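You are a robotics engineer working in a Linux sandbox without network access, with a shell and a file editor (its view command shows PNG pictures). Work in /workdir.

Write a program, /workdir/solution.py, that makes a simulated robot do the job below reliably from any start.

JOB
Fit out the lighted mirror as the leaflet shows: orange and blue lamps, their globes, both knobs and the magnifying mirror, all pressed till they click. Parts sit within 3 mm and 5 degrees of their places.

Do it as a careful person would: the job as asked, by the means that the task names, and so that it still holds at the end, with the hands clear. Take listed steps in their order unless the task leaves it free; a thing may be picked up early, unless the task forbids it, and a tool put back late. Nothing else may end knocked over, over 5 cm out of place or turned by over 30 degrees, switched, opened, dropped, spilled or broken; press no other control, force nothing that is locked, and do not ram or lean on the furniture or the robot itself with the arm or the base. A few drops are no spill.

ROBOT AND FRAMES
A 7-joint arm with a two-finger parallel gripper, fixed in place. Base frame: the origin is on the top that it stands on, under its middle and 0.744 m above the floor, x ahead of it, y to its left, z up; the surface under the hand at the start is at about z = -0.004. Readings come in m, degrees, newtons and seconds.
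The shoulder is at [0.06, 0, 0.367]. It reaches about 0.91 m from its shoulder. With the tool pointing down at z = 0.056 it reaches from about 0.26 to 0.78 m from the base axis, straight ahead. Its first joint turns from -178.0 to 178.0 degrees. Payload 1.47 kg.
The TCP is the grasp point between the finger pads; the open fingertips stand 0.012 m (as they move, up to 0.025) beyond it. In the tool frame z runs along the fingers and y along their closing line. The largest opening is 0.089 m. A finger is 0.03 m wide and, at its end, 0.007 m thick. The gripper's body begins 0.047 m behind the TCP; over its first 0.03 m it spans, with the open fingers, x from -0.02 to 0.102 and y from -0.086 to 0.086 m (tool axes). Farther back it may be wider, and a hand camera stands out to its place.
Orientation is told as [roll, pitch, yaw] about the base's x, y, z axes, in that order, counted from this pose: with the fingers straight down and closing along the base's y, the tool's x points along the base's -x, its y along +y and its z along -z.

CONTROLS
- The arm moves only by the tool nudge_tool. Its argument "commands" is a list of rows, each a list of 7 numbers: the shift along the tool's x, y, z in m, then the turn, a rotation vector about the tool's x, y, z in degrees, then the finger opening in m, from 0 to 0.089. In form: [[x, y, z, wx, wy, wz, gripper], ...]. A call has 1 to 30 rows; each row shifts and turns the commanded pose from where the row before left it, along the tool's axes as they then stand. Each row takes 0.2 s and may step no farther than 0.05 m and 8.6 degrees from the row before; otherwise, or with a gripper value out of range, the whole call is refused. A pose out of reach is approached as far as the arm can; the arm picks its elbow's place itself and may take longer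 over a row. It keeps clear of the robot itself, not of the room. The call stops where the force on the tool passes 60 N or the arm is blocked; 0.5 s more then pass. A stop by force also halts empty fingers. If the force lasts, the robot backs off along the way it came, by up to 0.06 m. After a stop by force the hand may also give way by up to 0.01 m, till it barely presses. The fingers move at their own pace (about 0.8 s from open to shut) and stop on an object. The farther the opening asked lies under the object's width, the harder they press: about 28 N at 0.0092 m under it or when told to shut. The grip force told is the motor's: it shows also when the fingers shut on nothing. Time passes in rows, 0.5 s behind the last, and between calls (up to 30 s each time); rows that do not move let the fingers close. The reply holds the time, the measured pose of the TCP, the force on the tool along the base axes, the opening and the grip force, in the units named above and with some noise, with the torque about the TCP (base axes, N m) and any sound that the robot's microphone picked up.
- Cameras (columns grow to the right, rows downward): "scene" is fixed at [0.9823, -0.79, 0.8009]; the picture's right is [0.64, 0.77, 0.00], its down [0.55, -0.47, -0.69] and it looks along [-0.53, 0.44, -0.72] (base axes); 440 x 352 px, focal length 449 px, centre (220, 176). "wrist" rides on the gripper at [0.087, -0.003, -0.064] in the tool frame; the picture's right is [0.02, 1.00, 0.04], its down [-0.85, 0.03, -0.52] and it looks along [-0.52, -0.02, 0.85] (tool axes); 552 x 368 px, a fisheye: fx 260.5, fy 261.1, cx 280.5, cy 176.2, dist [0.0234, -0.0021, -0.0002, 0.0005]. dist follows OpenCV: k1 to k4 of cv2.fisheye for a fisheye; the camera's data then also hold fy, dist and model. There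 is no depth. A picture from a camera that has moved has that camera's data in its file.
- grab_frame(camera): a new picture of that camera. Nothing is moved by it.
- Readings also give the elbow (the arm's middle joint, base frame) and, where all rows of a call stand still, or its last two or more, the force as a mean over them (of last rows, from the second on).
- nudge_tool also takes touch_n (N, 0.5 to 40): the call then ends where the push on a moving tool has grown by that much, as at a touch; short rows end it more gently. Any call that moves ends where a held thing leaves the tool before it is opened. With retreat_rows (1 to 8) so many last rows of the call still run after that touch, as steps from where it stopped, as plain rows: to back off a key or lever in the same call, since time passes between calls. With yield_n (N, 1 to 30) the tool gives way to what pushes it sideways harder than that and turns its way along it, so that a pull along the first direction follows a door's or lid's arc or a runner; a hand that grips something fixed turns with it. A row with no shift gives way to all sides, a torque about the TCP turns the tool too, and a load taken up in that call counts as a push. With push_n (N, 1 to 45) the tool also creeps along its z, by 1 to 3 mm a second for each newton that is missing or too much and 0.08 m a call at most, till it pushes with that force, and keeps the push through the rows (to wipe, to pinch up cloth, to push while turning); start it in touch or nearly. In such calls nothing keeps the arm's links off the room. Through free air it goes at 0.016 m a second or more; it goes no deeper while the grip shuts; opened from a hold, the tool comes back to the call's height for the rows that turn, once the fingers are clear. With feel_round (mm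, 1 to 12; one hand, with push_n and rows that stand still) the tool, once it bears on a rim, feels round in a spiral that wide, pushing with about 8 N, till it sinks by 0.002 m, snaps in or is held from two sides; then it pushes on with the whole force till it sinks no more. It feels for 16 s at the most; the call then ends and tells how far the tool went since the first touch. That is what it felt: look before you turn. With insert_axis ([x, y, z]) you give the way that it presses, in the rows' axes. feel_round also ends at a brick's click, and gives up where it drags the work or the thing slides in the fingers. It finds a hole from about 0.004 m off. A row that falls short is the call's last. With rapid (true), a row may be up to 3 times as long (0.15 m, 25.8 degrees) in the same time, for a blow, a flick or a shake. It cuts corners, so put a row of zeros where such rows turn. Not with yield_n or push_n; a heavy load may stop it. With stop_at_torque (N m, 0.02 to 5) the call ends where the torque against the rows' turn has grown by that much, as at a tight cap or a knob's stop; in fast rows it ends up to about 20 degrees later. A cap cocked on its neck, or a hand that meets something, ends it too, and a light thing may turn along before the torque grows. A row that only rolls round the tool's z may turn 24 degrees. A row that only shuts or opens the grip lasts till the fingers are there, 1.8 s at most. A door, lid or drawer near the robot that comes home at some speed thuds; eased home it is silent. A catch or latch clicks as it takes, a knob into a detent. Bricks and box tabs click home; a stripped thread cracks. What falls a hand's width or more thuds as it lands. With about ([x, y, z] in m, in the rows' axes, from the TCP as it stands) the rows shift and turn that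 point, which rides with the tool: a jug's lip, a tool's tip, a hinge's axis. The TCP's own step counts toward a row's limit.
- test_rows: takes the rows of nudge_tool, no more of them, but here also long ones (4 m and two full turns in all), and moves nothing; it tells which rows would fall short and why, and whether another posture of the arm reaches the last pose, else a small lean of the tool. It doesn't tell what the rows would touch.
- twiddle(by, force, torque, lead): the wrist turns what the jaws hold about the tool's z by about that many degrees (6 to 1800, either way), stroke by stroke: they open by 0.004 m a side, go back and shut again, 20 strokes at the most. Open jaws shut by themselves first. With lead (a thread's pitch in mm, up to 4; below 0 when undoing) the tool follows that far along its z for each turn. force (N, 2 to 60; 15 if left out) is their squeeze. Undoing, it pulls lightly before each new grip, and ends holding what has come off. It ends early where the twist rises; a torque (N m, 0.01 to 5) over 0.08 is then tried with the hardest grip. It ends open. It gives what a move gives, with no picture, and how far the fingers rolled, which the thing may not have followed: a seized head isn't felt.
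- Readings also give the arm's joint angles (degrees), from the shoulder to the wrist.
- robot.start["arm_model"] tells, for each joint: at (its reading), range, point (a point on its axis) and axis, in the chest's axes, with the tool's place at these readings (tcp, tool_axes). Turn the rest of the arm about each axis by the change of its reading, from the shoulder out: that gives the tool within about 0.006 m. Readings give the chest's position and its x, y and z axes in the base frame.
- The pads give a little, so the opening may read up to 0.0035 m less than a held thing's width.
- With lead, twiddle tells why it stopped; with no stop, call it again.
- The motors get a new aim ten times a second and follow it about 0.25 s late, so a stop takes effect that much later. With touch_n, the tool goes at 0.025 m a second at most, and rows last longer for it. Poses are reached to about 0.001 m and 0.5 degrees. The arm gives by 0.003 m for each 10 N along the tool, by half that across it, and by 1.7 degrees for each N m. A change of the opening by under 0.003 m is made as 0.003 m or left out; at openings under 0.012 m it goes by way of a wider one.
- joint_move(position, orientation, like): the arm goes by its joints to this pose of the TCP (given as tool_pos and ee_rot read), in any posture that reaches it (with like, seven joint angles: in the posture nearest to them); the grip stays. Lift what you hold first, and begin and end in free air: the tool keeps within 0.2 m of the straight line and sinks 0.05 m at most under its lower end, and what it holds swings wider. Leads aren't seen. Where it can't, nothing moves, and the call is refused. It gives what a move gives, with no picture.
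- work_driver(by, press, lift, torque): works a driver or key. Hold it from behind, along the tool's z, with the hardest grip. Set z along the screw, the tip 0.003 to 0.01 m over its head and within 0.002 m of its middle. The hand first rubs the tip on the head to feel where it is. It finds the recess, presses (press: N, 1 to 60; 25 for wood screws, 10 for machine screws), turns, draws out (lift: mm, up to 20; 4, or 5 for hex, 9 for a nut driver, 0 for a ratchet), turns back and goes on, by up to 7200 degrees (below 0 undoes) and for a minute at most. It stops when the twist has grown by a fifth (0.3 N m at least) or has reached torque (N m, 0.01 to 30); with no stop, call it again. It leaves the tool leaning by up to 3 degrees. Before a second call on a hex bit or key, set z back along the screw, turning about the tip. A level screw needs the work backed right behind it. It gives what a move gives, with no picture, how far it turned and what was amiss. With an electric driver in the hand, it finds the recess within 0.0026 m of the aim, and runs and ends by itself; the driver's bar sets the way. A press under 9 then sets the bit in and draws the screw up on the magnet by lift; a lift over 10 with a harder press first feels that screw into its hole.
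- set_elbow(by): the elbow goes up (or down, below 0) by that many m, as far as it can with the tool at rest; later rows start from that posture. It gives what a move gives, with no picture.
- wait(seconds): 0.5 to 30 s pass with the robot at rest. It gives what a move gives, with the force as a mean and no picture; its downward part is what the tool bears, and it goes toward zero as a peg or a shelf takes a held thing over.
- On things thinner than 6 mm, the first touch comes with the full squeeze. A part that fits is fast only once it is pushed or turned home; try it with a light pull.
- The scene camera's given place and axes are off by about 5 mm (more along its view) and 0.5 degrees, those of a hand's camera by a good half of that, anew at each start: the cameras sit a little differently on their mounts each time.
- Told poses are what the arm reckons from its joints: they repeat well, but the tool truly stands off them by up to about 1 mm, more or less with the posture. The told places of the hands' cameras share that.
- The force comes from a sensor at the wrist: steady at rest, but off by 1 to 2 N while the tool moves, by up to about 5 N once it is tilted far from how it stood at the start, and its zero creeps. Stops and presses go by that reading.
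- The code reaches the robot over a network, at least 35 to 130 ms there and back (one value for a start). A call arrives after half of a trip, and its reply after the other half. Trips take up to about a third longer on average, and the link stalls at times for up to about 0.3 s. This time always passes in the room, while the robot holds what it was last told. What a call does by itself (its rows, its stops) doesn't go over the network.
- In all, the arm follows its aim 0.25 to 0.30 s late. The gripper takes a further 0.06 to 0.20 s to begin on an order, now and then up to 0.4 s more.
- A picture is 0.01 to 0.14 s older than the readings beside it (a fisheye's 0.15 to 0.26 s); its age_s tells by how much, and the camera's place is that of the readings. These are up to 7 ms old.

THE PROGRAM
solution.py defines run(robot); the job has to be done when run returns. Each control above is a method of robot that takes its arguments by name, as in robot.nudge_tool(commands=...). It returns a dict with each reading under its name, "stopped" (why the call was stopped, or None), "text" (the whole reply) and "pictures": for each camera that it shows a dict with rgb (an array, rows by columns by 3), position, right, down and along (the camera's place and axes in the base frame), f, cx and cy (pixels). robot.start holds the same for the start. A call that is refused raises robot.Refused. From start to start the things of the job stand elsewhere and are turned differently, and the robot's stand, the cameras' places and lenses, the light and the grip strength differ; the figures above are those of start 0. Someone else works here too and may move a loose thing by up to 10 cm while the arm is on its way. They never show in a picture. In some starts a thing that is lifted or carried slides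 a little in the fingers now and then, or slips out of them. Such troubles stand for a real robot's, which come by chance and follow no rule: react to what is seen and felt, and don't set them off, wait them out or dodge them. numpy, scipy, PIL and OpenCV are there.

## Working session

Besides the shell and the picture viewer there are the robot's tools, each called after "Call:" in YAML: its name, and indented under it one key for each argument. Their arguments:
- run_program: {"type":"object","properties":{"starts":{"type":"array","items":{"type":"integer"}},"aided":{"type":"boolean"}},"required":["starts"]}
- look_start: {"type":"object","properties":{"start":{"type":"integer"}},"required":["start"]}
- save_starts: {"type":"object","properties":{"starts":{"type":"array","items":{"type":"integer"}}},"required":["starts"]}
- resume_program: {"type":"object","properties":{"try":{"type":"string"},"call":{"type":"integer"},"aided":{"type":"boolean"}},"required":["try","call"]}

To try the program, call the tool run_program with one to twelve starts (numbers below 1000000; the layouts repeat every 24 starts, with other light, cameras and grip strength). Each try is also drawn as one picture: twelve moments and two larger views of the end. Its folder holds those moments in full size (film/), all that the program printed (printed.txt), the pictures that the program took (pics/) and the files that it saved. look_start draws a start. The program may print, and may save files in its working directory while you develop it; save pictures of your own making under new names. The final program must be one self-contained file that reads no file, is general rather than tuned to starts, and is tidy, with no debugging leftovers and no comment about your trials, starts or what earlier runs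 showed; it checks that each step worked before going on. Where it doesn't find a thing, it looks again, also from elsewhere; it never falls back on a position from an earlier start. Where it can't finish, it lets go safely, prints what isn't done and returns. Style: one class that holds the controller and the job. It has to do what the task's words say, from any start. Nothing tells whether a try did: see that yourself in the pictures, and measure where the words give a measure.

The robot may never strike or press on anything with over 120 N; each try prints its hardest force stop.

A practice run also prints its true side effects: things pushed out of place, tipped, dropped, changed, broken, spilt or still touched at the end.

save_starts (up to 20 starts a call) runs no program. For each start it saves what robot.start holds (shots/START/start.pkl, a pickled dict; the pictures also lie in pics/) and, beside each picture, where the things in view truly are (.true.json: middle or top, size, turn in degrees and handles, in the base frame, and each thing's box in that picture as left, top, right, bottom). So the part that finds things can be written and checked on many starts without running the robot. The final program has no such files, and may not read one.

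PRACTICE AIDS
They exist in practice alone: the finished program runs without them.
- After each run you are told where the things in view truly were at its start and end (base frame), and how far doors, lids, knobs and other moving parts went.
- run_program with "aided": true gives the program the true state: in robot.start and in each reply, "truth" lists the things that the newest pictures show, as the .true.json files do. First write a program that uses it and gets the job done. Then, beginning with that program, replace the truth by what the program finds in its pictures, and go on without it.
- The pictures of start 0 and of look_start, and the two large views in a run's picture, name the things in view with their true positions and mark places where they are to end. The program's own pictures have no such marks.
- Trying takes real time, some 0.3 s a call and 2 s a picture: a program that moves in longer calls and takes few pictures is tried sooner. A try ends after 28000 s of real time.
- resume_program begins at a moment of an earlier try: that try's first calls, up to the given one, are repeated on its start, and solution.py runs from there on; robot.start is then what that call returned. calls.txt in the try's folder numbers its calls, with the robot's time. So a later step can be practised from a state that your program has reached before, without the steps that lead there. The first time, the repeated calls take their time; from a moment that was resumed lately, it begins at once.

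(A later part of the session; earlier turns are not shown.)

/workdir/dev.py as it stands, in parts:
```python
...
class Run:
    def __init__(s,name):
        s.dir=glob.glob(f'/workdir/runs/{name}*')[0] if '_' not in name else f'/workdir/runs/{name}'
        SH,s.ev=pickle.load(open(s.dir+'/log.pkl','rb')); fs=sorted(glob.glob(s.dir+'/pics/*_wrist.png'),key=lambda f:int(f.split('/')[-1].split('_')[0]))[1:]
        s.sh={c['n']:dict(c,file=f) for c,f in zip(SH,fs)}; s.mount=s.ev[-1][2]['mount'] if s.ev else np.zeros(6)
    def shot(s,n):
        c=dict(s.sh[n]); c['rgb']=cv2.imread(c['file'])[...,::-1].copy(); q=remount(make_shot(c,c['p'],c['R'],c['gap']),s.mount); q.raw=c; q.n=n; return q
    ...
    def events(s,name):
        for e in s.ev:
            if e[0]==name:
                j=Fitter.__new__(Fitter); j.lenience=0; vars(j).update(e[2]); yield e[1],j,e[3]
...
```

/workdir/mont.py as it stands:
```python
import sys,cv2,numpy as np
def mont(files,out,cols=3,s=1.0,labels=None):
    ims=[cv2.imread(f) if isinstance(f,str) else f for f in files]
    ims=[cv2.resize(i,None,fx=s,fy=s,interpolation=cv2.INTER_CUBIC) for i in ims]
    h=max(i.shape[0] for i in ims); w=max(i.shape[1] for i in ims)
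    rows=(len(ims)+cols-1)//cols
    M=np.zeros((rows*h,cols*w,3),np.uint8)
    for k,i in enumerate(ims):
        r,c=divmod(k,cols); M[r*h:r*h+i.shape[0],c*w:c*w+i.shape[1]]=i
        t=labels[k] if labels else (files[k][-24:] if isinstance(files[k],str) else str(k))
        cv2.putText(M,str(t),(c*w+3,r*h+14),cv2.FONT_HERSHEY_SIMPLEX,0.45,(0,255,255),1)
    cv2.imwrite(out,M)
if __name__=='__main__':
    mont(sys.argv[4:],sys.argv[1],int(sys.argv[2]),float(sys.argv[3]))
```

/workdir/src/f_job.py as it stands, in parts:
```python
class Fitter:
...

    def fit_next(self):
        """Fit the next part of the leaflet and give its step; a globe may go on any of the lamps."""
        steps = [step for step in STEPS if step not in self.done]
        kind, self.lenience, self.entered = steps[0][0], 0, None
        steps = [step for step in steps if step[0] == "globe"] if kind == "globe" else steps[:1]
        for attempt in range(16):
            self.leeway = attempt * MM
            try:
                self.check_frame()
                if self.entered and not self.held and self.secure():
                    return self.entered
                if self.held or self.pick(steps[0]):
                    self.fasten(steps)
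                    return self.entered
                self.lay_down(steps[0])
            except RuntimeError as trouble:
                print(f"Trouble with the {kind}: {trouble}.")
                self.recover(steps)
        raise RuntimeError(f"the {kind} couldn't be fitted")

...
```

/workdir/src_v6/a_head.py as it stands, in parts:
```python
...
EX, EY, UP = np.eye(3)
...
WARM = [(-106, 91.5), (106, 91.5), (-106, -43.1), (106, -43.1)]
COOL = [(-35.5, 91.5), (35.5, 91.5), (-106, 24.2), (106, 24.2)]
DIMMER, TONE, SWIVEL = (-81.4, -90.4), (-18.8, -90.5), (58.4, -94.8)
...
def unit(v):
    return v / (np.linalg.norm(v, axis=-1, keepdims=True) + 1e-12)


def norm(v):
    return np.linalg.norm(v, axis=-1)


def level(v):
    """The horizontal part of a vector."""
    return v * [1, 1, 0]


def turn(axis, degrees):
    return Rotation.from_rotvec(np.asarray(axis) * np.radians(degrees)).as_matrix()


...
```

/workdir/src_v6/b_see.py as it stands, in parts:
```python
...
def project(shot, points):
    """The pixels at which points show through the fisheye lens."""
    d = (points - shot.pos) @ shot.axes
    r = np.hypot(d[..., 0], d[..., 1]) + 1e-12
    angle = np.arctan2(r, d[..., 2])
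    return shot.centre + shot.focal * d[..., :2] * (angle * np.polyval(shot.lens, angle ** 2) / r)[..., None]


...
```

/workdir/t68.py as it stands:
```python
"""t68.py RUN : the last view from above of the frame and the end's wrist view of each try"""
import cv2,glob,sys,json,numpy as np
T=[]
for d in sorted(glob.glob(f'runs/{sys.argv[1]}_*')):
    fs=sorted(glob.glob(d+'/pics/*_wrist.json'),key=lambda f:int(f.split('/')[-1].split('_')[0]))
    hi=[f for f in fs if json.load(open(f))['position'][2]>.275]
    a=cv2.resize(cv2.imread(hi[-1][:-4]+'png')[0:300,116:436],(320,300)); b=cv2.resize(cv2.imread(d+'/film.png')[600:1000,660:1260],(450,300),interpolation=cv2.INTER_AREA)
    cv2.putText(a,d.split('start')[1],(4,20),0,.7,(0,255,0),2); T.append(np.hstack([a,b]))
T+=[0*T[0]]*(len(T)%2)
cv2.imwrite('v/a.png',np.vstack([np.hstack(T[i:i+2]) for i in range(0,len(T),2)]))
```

Call:
run_program:
  starts: [145,151,152,153,154,156]
  aided: false

```text
start 145: the program ran to its end; ended at 1860 s after 1218 calls; force stops 0; side effects: none; picture: runs/053_start145/film.png
truly, at the start (base frame, m): mirror frame middle [0.509, -0.262, 0.024], turned 92.0 degrees; warm lamp middle [0.458, 0.035, 0.012], turned -125.0 degrees; lamp globe middle [0.645, -0.584, 0.027], turned -131.0 degrees; cool lamp middle [0.498, -0.04, 0.012], turned 96.0 degrees; lamp globe middle [0.638, -0.486, 0.027], turned -45.0 degrees; warm lamp middle [0.456, -0.089, 0.012], turned 173.0 degrees; lamp globe middle [0.373, -0.468, 0.027], turned 61.0 degrees; cool lamp middle [0.514, 0.121, 0.004], turned -3.0 degrees; lamp globe middle [0.42, -0.585, 0.027], turned -129.0 degrees; cool lamp middle [0.63, -0.008, 0.012], turned 128.0 degrees; lamp globe middle [0.351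, -0.63, 0.019], turned -140.0 degrees; warm lamp middle [0.346, -0.08, 0.012], turned 83.0 degrees; lamp globe middle [0.352, -0.221, 0.027], turned 117.0 degrees; cool lamp middle [0.559, 0.065, 0.012], turned 36.0 degrees; lamp globe middle [0.35, -0.372, 0.027], turned 3.0 degrees; warm lamp middle [0.563, 0.023, 0.012], turned 42.0 degrees
truly, at the end (base frame, m): mirror frame middle [0.509, -0.262, 0.024], turned 92.0 degrees; warm lamp middle [0.55, -0.151, 0.049], turned -109.0 degrees; lamp globe middle [0.557, -0.369, 0.055], turned -62.0 degrees; cool lamp middle [0.416, -0.302, 0.049], turned -55.0 degrees; lamp globe middle [0.488, -0.372, 0.055], turned -60.0 degrees; warm lamp middle [0.419, -0.374, 0.049], turned 34.0 degrees; lamp globe middle [0.419, -0.374, 0.055], turned 71.0 degrees; lamp globe middle [0.416, -0.302, 0.055], turned -105.0 degrees; cool lamp middle [0.414, -0.228, 0.049], turned 11.0 degrees; lamp globe middle [0.414, -0.228, 0.055], turned -93.0 degrees; cool lamp middle [0.488, -0.372, 0.049], turned 68.0 degrees; warm lamp middle [0.557, -0.369, 0.049], turned 41.0 degrees; lamp globe middle [0.55, -0.151, 0.055], turned -88.0 degrees; dimmer knob middle [0.605, -0.343, 0.039], turned -68.0 degrees; tone knob middle [0.603, -0.278, 0.039], turned 76.0 degrees; magnifying mirror middle [0.604, -0.199, 0.042], turned 124.0 degrees
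All parts are fitted.

start 151: the program ran to its end; ended at 2055 s after 1367 calls; force stops 0; side effects: none; picture: runs/053_start151/film.png
truly, at the start (base frame, m): mirror frame middle [0.457, -0.356, 0.017], turned 91.0 degrees; warm lamp middle [0.425, -0.007, -0.001], turned -37.0 degrees; lamp globe middle [0.266, -0.597, 0.012], turned -120.0 degrees; cool lamp middle [0.47, -0.059, 0.006], turned 53.0 degrees; lamp globe middle [0.191, -0.666, 0.012], turned -155.0 degrees; warm lamp middle [0.503, -0.162, 0.006], turned 101.0 degrees; lamp globe middle [0.375, -0.659, 0.02], turned -161.0 degrees; cool lamp middle [0.553, -0.185, 0.006], turned -113.0 degrees; lamp globe middle [0.478, -0.572, 0.02], turned 21.0 degrees; cool lamp middle [0.623, 0.003, -0.001], turned -37.0 degrees; lamp globe middle [0.544, -0.549, 0.02], turned -95.0 degrees; warm lamp middle [0.488, 0.074, -0.001], turned -50.0 degrees; lamp globe middle [0.375, -0.535, 0.02], turned 45.0 degrees; cool lamp middle [0.397, -0.048, 0.006], turned 76.0 degrees; lamp globe middle [0.3, -0.44, 0.02], turned 179.0 degrees; warm lamp middle [0.572, 0.022, -0.001], turned -73.0 degrees
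truly, at the end (base frame, m): mirror frame middle [0.456, -0.358, 0.017], turned 91.0 degrees; warm lamp middle [0.367, -0.256, 0.041], turned -127.0 degrees; lamp globe middle [0.499, -0.46, 0.046], turned -114.0 degrees; cool lamp middle [0.367, -0.324, 0.041], turned -27.0 degrees; lamp globe middle [0.434, -0.461, 0.046], turned -163.0 degrees; warm lamp middle [0.369, -0.461, 0.041], turned 79.0 degrees; lamp globe middle [0.369, -0.461, 0.046], turned -144.0 degrees; cool lamp middle [0.368, -0.393, 0.041], turned 88.0 degrees; lamp globe middle [0.368, -0.393, 0.046], turned 60.0 degrees; cool lamp middle [0.432, -0.255, 0.041], turned 71.0 degrees; lamp globe middle [0.367, -0.324, 0.046], turned -125.0 degrees; warm lamp middle [0.497, -0.255, 0.041], turned -131.0 degrees; lamp globe middle [0.367, -0.256, 0.046], turned 60.0 degrees; cool lamp middle [0.434, -0.461, 0.041], turned 106.0 degrees; lamp globe middle [0.432, -0.255, 0.046], turned -169.0 degrees; warm lamp middle [0.499, -0.46, 0.041], turned 37.0 degrees
Trouble with the globe: the part isn't where it was.
All parts are fitted.

start 152: the program ran to its end; ended at 1910 s after 1283 calls; force stops 0; side effects: none; picture: runs/053_start152/film.png
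truly, at the start (base frame, m): mirror frame middle [0.406, -0.394, 0.025], turned 90.0 degrees; warm lamp middle [0.312, -0.084, 0.013], turned 30.0 degrees; lamp globe middle [0.338, -0.726, 0.028], turned 45.0 degrees; cool lamp middle [0.329, -0.216, 0.013], turned 111.0 degrees; lamp globe middle [0.509, -0.615, 0.028], turned 14.0 degrees; warm lamp middle [0.571, -0.142, 0.013], turned 108.0 degrees; lamp globe middle [0.487, -0.684, 0.028], turned 162.0 degrees; cool lamp middle [0.528, 0.01, 0.005], turned 68.0 degrees; lamp globe middle [0.392, -0.604, 0.028], turned -51.0 degrees; cool lamp middle [0.362, -0.014, 0.005], turned 106.0 degrees; lamp globe middle [0.104, -0.632, 0.02], turned -78.0 degrees; warm lamp middle [0.399, -0.173, 0.013], turned 18.0 degrees; lamp globe middle [0.326, -0.65, 0.028], turned -21.0 degrees; cool lamp middle [0.507, -0.038, 0.005], turned 79.0 degrees; lamp globe middle [0.255, -0.729, 0.028], turned -156.0 degrees; warm lamp middle [0.276, -0.211, 0.013], turned 131.0 degrees
truly, at the end (base frame, m): mirror frame middle [0.406, -0.395, 0.025], turned 90.0 degrees; warm lamp middle [0.45, -0.505, 0.05], turned 56.0 degrees; lamp globe middle [0.45, -0.505, 0.056], turned 50.0 degrees; cool lamp middle [0.311, -0.431, 0.05], turned -11.0 degrees; lamp globe middle [0.381, -0.504, 0.056], turned -20.0 degrees; warm lamp middle [0.312, -0.285, 0.05], turned -33.0 degrees; lamp globe middle [0.311, -0.504, 0.056], turned 60.0 degrees; cool lamp middle [0.382, -0.285, 0.05], turned -74.0 degrees; lamp globe middle [0.311, -0.431, 0.056], turned -60.0 degrees; cool lamp middle [0.381, -0.504, 0.05], turned 80.0 degrees; lamp globe middle [0.312, -0.357, 0.056], turned -44.0 degrees; lamp globe middle [0.312, -0.285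, 0.056], turned -9.0 degrees; cool lamp middle [0.312, -0.357, 0.05], turned -10.0 degrees; lamp globe middle [0.382, -0.285, 0.056], turned -121.0 degrees; warm lamp middle [0.311, -0.504, 0.05], turned 33.0 degrees; lamp globe middle [0.452, -0.286, 0.056], turned -66.0 degrees
Trouble with the orange lamp: the fingers didn't close on the part.
Trouble with the globe: there is no room for the fingers.
All parts are fitted.

start 153: the program ran to its end; ended at 1921 s after 1272 calls; force stops 0; side effects: none; picture: runs/053_start153/film.png
truly, at the start (base frame, m): mirror frame middle [0.375, -0.394, 0.025], turned 87.0 degrees; warm lamp middle [0.278, -0.175, 0.014], turned -169.0 degrees; lamp globe middle [0.269, -0.553, 0.028], turned 89.0 degrees; cool lamp middle [0.463, -0.2, 0.014], turned 118.0 degrees; lamp globe middle [0.485, -0.589, 0.028], turned 27.0 degrees; warm lamp middle [0.366, -0.225, 0.014], turned 73.0 degrees; lamp globe middle [0.402, -0.65, 0.028], turned 102.0 degrees; cool lamp middle [0.352, -0.118, 0.014], turned 79.0 degrees; lamp globe middle [0.406, -0.58, 0.028], turned -50.0 degrees; cool lamp middle [0.235, -0.039, 0.007], turned 84.0 degrees; lamp globe middle [0.12, -0.67, 0.02], turned -77.0 degrees; warm lamp middle [0.3, -0.092, 0.014], turned 172.0 degrees; lamp globe middle [0.334, -0.583, 0.028], turned 56.0 degrees; cool lamp middle [0.292, -0.132, 0.014], turned -88.0 degrees; lamp globe middle [0.315, -0.739, 0.02], turned -171.0 degrees; warm lamp middle [0.531, -0.127, 0.011], turned 25.0 degrees
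truly, at the end (base frame, m): mirror frame middle [0.375, -0.395, 0.025], turned 88.0 degrees; warm lamp middle [0.281, -0.495, 0.049], turned 34.0 degrees; lamp globe middle [0.413, -0.5, 0.054], turned 96.0 degrees; cool lamp middle [0.284, -0.426, 0.049], turned -108.0 degrees; lamp globe middle [0.347, -0.497, 0.054], turned 22.0 degrees; warm lamp middle [0.29, -0.288, 0.049], turned -132.0 degrees; lamp globe middle [0.281, -0.495, 0.054], turned 95.0 degrees; cool lamp middle [0.347, -0.497, 0.049], turned 130.0 degrees; lamp globe middle [0.284, -0.426, 0.054], turned -59.0 degrees; cool lamp middle [0.356, -0.291, 0.049], turned 49.0 degrees; lamp globe middle [0.287, -0.357, 0.054], turned -80.0 degrees; warm lamp middle [0.422, -0.294, 0.049], turned -109.0 degrees; lamp globe middle [0.29, -0.288, 0.054], turned 72.0 degrees; cool lamp middle [0.287, -0.357, 0.049], turned 14.0 degrees; lamp globe middle [0.356, -0.291, 0.054], turned 112.0 degrees; warm lamp middle [0.413, -0.5, 0.049], turned 42.0 degrees
All parts are fitted.

start 154: the program ran to its end; ended at 1912 s after 1212 calls; force stops 0; side effects: none; picture: runs/053_start154/film.png
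truly, at the start (base frame, m): mirror frame middle [0.459, -0.312, 0.025], turned 95.0 degrees; warm lamp middle [0.519, -0.054, 0.014], turned -25.0 degrees; lamp globe middle [0.573, -0.605, 0.027], turned 161.0 degrees; cool lamp middle [0.521, -0.083, 0.014], turned 99.0 degrees; lamp globe middle [0.574, -0.556, 0.027], turned 142.0 degrees; warm lamp middle [0.494, 0.067, 0.006], turned 47.0 degrees; lamp globe middle [0.494, -0.578, 0.027], turned -122.0 degrees; cool lamp middle [0.327, 0.074, 0.006], turned -162.0 degrees; lamp globe middle [0.489, -0.509, 0.027], turned -94.0 degrees; cool lamp middle [0.416, 0.053, 0.006], turned 119.0 degrees; lamp globe middle [0.301, -0.494, 0.027], turned -47.0 degrees; warm lamp middle [0.542, 0.091, 0.006], turned 120.0 degrees; lamp globe middle [0.302, -0.354, 0.027], turned -150.0 degrees; cool lamp middle [0.327, -0.078, 0.014], turned 122.0 degrees; lamp globe middle [0.277, -0.598, 0.02], turned 24.0 degrees; warm lamp middle [0.384, 0.04, 0.006], turned 103.0 degrees
truly, at the end (base frame, m): mirror frame middle [0.461, -0.308, 0.025], turned 94.0 degrees; warm lamp middle [0.38, -0.417, 0.048], turned 40.0 degrees; lamp globe middle [0.511, -0.408, 0.054], turned 156.0 degrees; cool lamp middle [0.375, -0.349, 0.048], turned -78.0 degrees; lamp globe middle [0.445, -0.413, 0.054], turned 160.0 degrees; warm lamp middle [0.511, -0.408, 0.048], turned 35.0 degrees; lamp globe middle [0.38, -0.417, 0.054], turned -137.0 degrees; cool lamp middle [0.431, -0.207, 0.048], turned 48.0 degrees; lamp globe middle [0.375, -0.349, 0.054], turned -94.0 degrees; cool lamp middle [0.445, -0.413, 0.048], turned 84.0 degrees; lamp globe middle [0.37, -0.28, 0.054], turned -32.0 degrees; warm lamp middle [0.496, -0.202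, 0.048], turned -133.0 degrees; lamp globe middle [0.365, -0.211, 0.054], turned -125.0 degrees; cool lamp middle [0.37, -0.28, 0.048], turned 9.0 degrees; lamp globe middle [0.431, -0.207, 0.054], turned 82.0 degrees; warm lamp middle [0.365, -0.211, 0.048], turned -11.0 degrees
All parts are fitted.

start 156: the program ran to its end; ended at 2288 s after 1543 calls; force stops 0; side effects: none; picture: runs/053_start156/film.png
truly, at the start (base frame, m): mirror frame middle [0.389, -0.436, 0.02], turned 79.0 degrees; warm lamp middle [0.533, -0.134, 0.009], turned 16.0 degrees; lamp globe middle [0.506, -0.674, 0.023], turned -122.0 degrees; cool lamp middle [0.393, -0.1, 0.009], turned 100.0 degrees; lamp globe middle [0.421, -0.636, 0.023], turned -5.0 degrees; warm lamp middle [0.259, -0.115, 0.009], turned 119.0 degrees; lamp globe middle [0.276, -0.586, 0.023], turned 133.0 degrees; cool lamp middle [0.522, -0.07, 0.006], turned 65.0 degrees; lamp globe middle [0.229, -0.398, 0.023], turned -88.0 degrees; cool lamp middle [0.312, -0.009, 0.001], turned 58.0 degrees; lamp globe middle [0.312, -0.734, 0.023], turned 136.0 degrees; warm lamp middle [0.349, -0.113, 0.009], turned 70.0 degrees; lamp globe middle [0.354, -0.646, 0.023], turned -165.0 degrees; cool lamp middle [0.268, -0.053, 0.001], turned 93.0 degrees; lamp globe middle [0.143, -0.749, 0.011], turned 1.0 degrees; warm lamp middle [0.487, -0.153, 0.009], turned 128.0 degrees
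truly, at the end (base frame, m): mirror frame middle [0.39, -0.436, 0.02], turned 79.0 degrees; warm lamp middle [0.413, -0.55, 0.045], turned 31.0 degrees; lamp globe middle [0.413, -0.55, 0.05], turned -142.0 degrees; cool lamp middle [0.292, -0.453, 0.045], turned 13.0 degrees; lamp globe middle [0.345, -0.537, 0.05], turned -28.0 degrees; warm lamp middle [0.455, -0.338, 0.045], turned 123.0 degrees; lamp globe middle [0.278, -0.524, 0.05], turned 116.0 degrees; cool lamp middle [0.306, -0.382, 0.045], turned 10.0 degrees; lamp globe middle [0.292, -0.453, 0.05], turned -80.0 degrees; cool lamp middle [0.387, -0.325, 0.045], turned 55.0 degrees; lamp globe middle [0.306, -0.382, 0.05], turned 141.0 degrees; warm lamp middle [0.32, -0.311, 0.045], turned 58.0 degrees; lamp globe middle [0.32, -0.311, 0.05], turned -155.0 degrees; cool lamp middle [0.345, -0.537, 0.045], turned -170.0 degrees; lamp globe middle [0.387, -0.325, 0.05], turned 64.0 degrees; warm lamp middle [0.278, -0.524, 0.045], turned 56.0 degrees
Trouble with the globe: the part isn't where it was.
All parts are fitted.
```

```bash
cd /workdir && python3 t68.py 053
cat > t83.py <<'E'
from dev import *
D={145:((509,-262),92,dict(W=[(550,-151),(419,-374),(557,-369)],C=[(416,-302),(414,-228),(488,-372)],G=[(557,-369),(488,-372),(419,-374),(416,-302),(414,-228),(550,-151)],D=[(605,-343)],T=[(603,-278)],S=[(604,-199)])),
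107:((432,-359),96,dict(W=[(485,-459),(353,-473),(463,-251)],C=[(338,-334),(345,-404),(419,-466)],G=[(485,-459),(419,-466),(353,-473),(345,-404),(338,-334),(463,-251)],D=[(529,-430)],T=[(522,-369)],S=[(518,-293)])),
154:((461,-308),94,dict(W=[(380,-417),(511,-408),(496,-202),(365,-211)],C=[(375,-349),(431,-207),(445,-413),(370,-280)],G=[(511,-408),(445,-413),(380,-417),(375,-349),(370,-280),(365,-211),(431,-207)]))}
S=dict(W=WARM,C=COOL,G=WARM+COOL,D=[DIMMER],T=[TONE],S=[SWIVEL])
for st,(c,a,P) in D.items():
    best=min((max(norm(np.array(S[k])*s-(np.subtract(p,c)@turn(UP,a+da)[:2,:2])).min() for k in P for p in P[k]),s) for s in np.arange(.94,1.06,.002) for da in (-.5,-.25,0,.25,.5))
    print(st,'worst offset %.1f mm at size %.3f'%best)
E
python3 t83.py
```

```text
145 worst offset 0.7 mm at size 1.028
107 worst offset 1.4 mm at size 0.984
154 worst offset 0.9 mm at size 0.974
```

View /workdir/v/a.png

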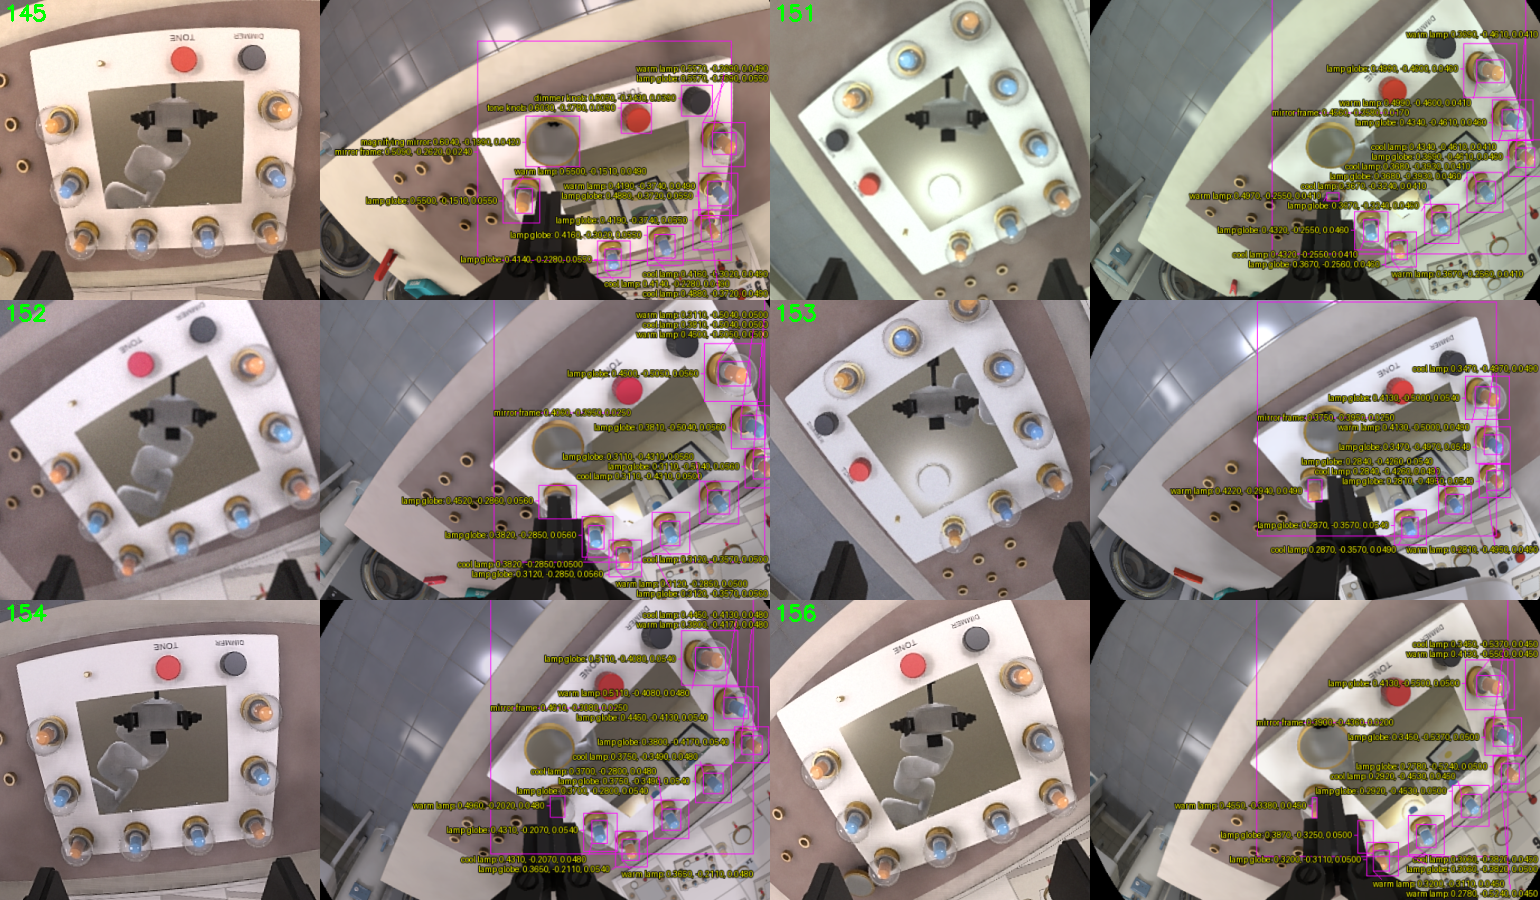

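```bash
cd /workdir && cmp solution.py runs/053_start156/solution.py && cmp solution.py runs/051_start100/solution.py && echo same; grep -l Trouble runs/05[13]_*/printed.txt | wc -l; cat runs/05[13]_*/printed.txt | sed 's/.*: //' | sort | uniq -c
```

```text
same
7
     14 All parts are fitted.
      1 the fingers didn't close on the part.
      1 the fingers didn't get down to the part.
      3 the part isn't where it was.
      5 there is no room for the fingers.
```

```bash
cd /workdir && grep -il "leaf" t*.py | head; cat > t84.py <<'E'
from dev import *
T=[];seen=set()
for d in sorted(glob.glob('runs/04[189]_*')+glob.glob('runs/050_*')+glob.glob('runs/03[2356]_*'),reverse=True):
    st=int(d.split('start')[1])
    if st%24 in seen or not glob.glob(d+'/log.pkl'): continue
    r=Run(d[5:]); n,j,a=next(r.events('fit_next')); F=j.frame
    L=(j.cloud-F.pos)@F.rot; top=j.cloud[(j.cloud[:,2]>j.table+.2)&(L[:,1]>.1)&(L[:,1]<.5)&(abs(L[:,0])<.45)]
    if len(top)<5: print('none',st); continue
    c=np.median(top,0); top=top[norm(level(top-c))<.22]; u=np.linalg.svd(level(top-top.mean(0)))[2][0]; u*=np.sign(u@F.rot[:,0]); s=(top-c)@u; c=c+u*(s.max()+s.min())/2; c[2]=j.table+.135
    nrm=np.cross(u,UP)
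    g=c+.01*nrm+np.linspace(-.21,.21,420)[None,:,None]*u+np.linspace(.14,-.14,280)[:,None,None]*UP
    sc=[]
    for k,s in r.sh.items():
        D=g[20::60,30::60]-s['position']; ax=np.array([s['right'],s['down'],s['along']]); E=unit(D)@ax.T
        vis=(E[...,2]>.55)&(abs(E[...,1])<.58)&~((E[...,1]>.3)&(abs(E[...,0])<.5))
        sc.append((np.mean(vis*np.sqrt((-unit(D)@nrm).clip(0))/norm(D)**.5),k))
    sh=r.shot(max(sc)[1]); im=cv2.remap(sh.raw['rgb'][...,::-1].copy(),project(sh,g).astype('f4'),None,cv2.INTER_CUBIC)
    cv2.putText(im,str(st%24),(4,20),0,.7,(0,255,0),2); T.append((st%24,im)); seen.add(st%24)
T=[t for _,t in sorted(T,key=lambda t:t[0])]; print(len(T)); T+=[0*T[0]]*(-len(T)%4)
cv2.imwrite('v/b.png',np.vstack([np.hstack(T[i:i+4]) for i in range(0,len(T),4)]))
E
timeout 500 python3 t84.py
```

```text
24
```

View /workdir/v/b.png

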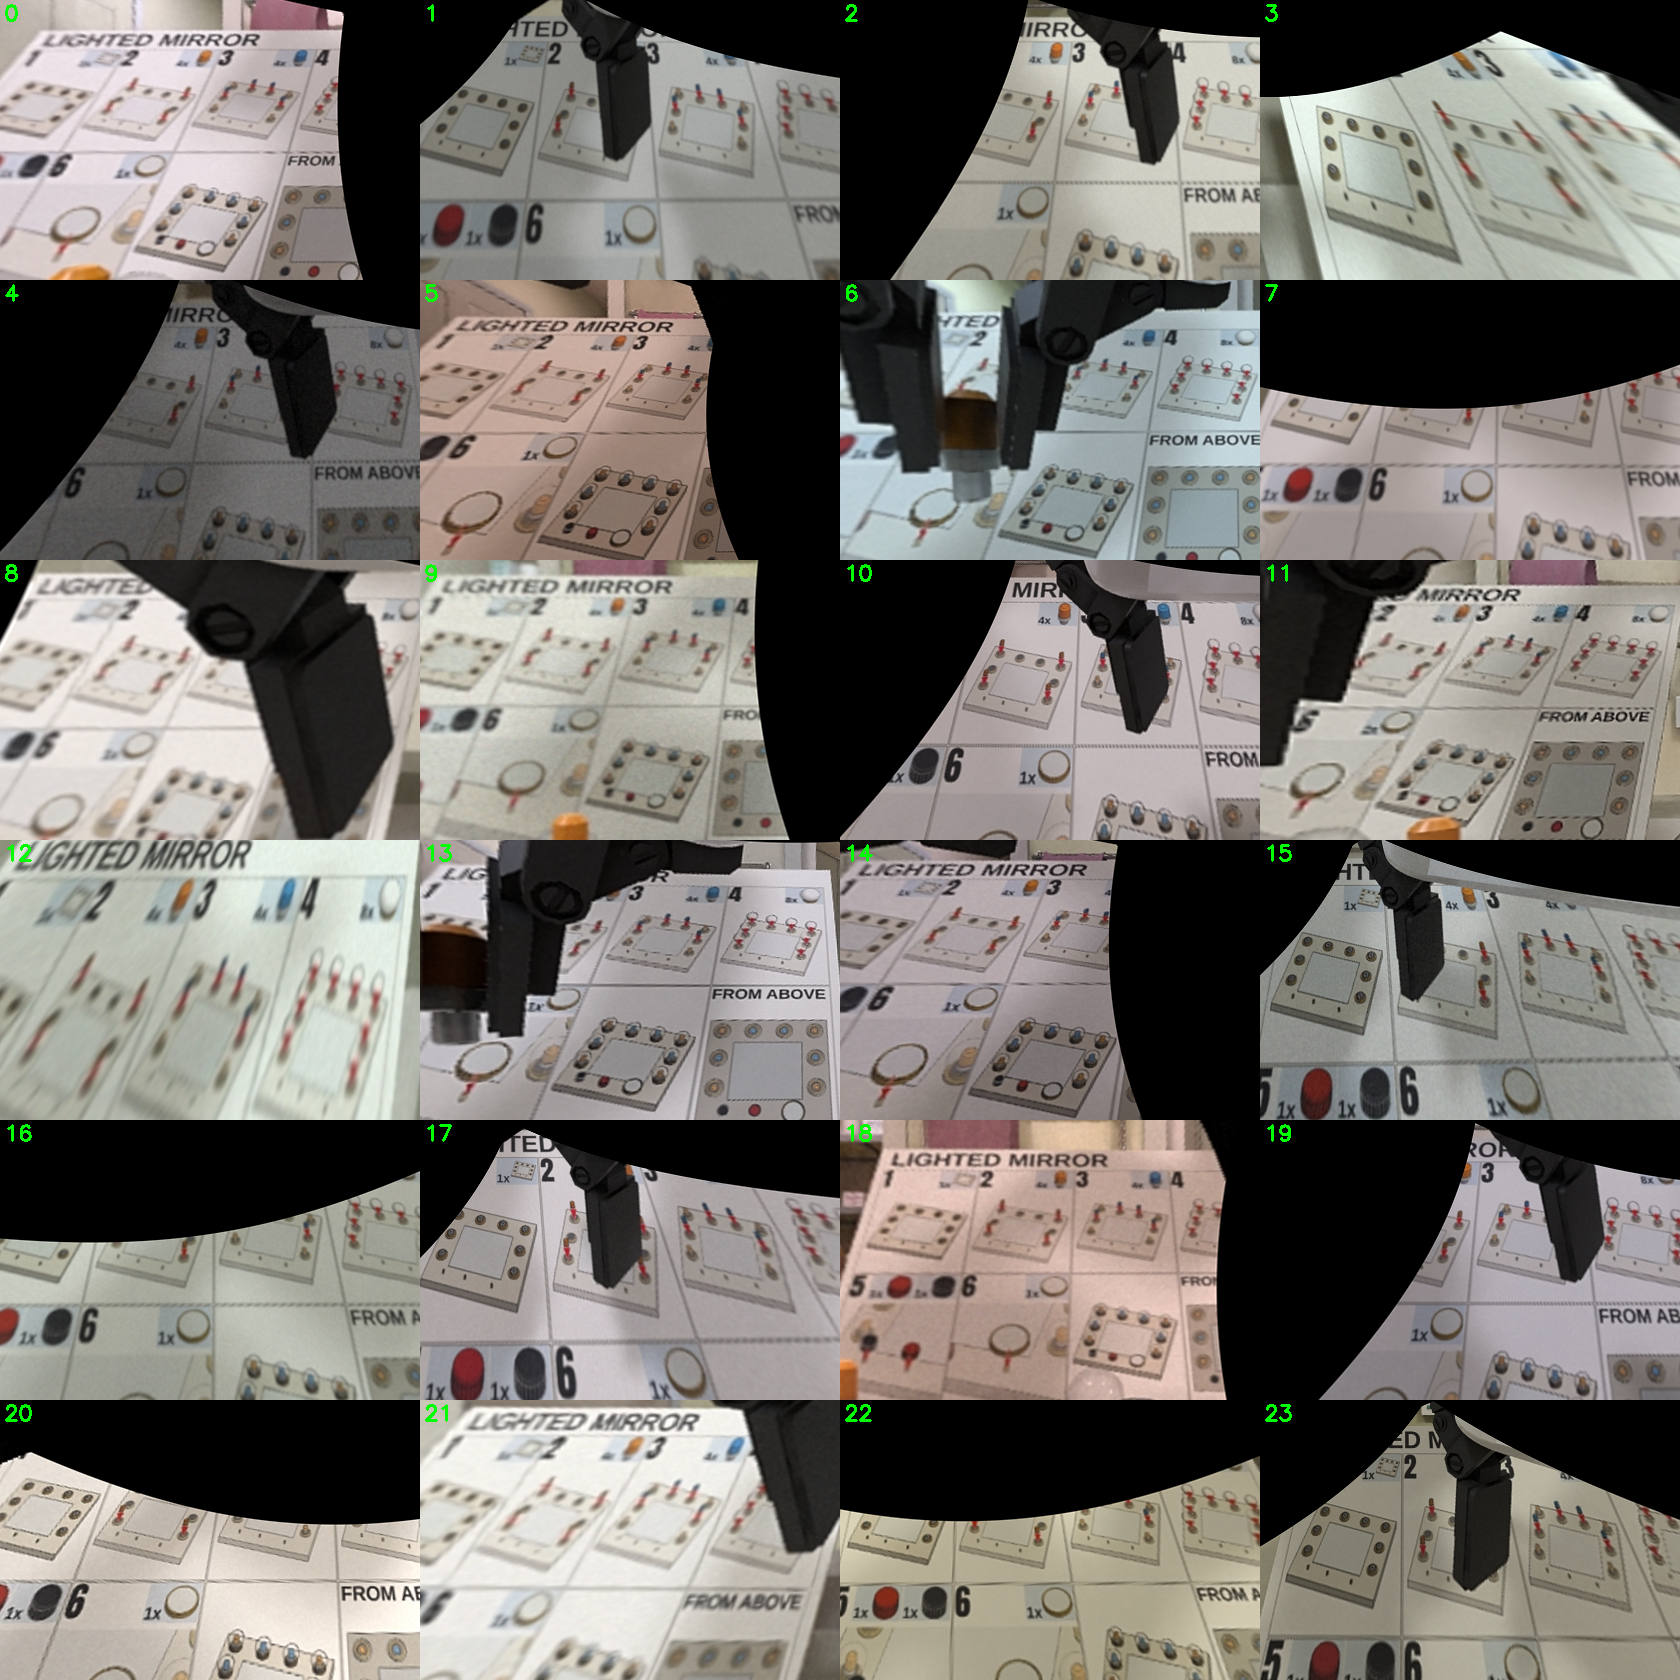

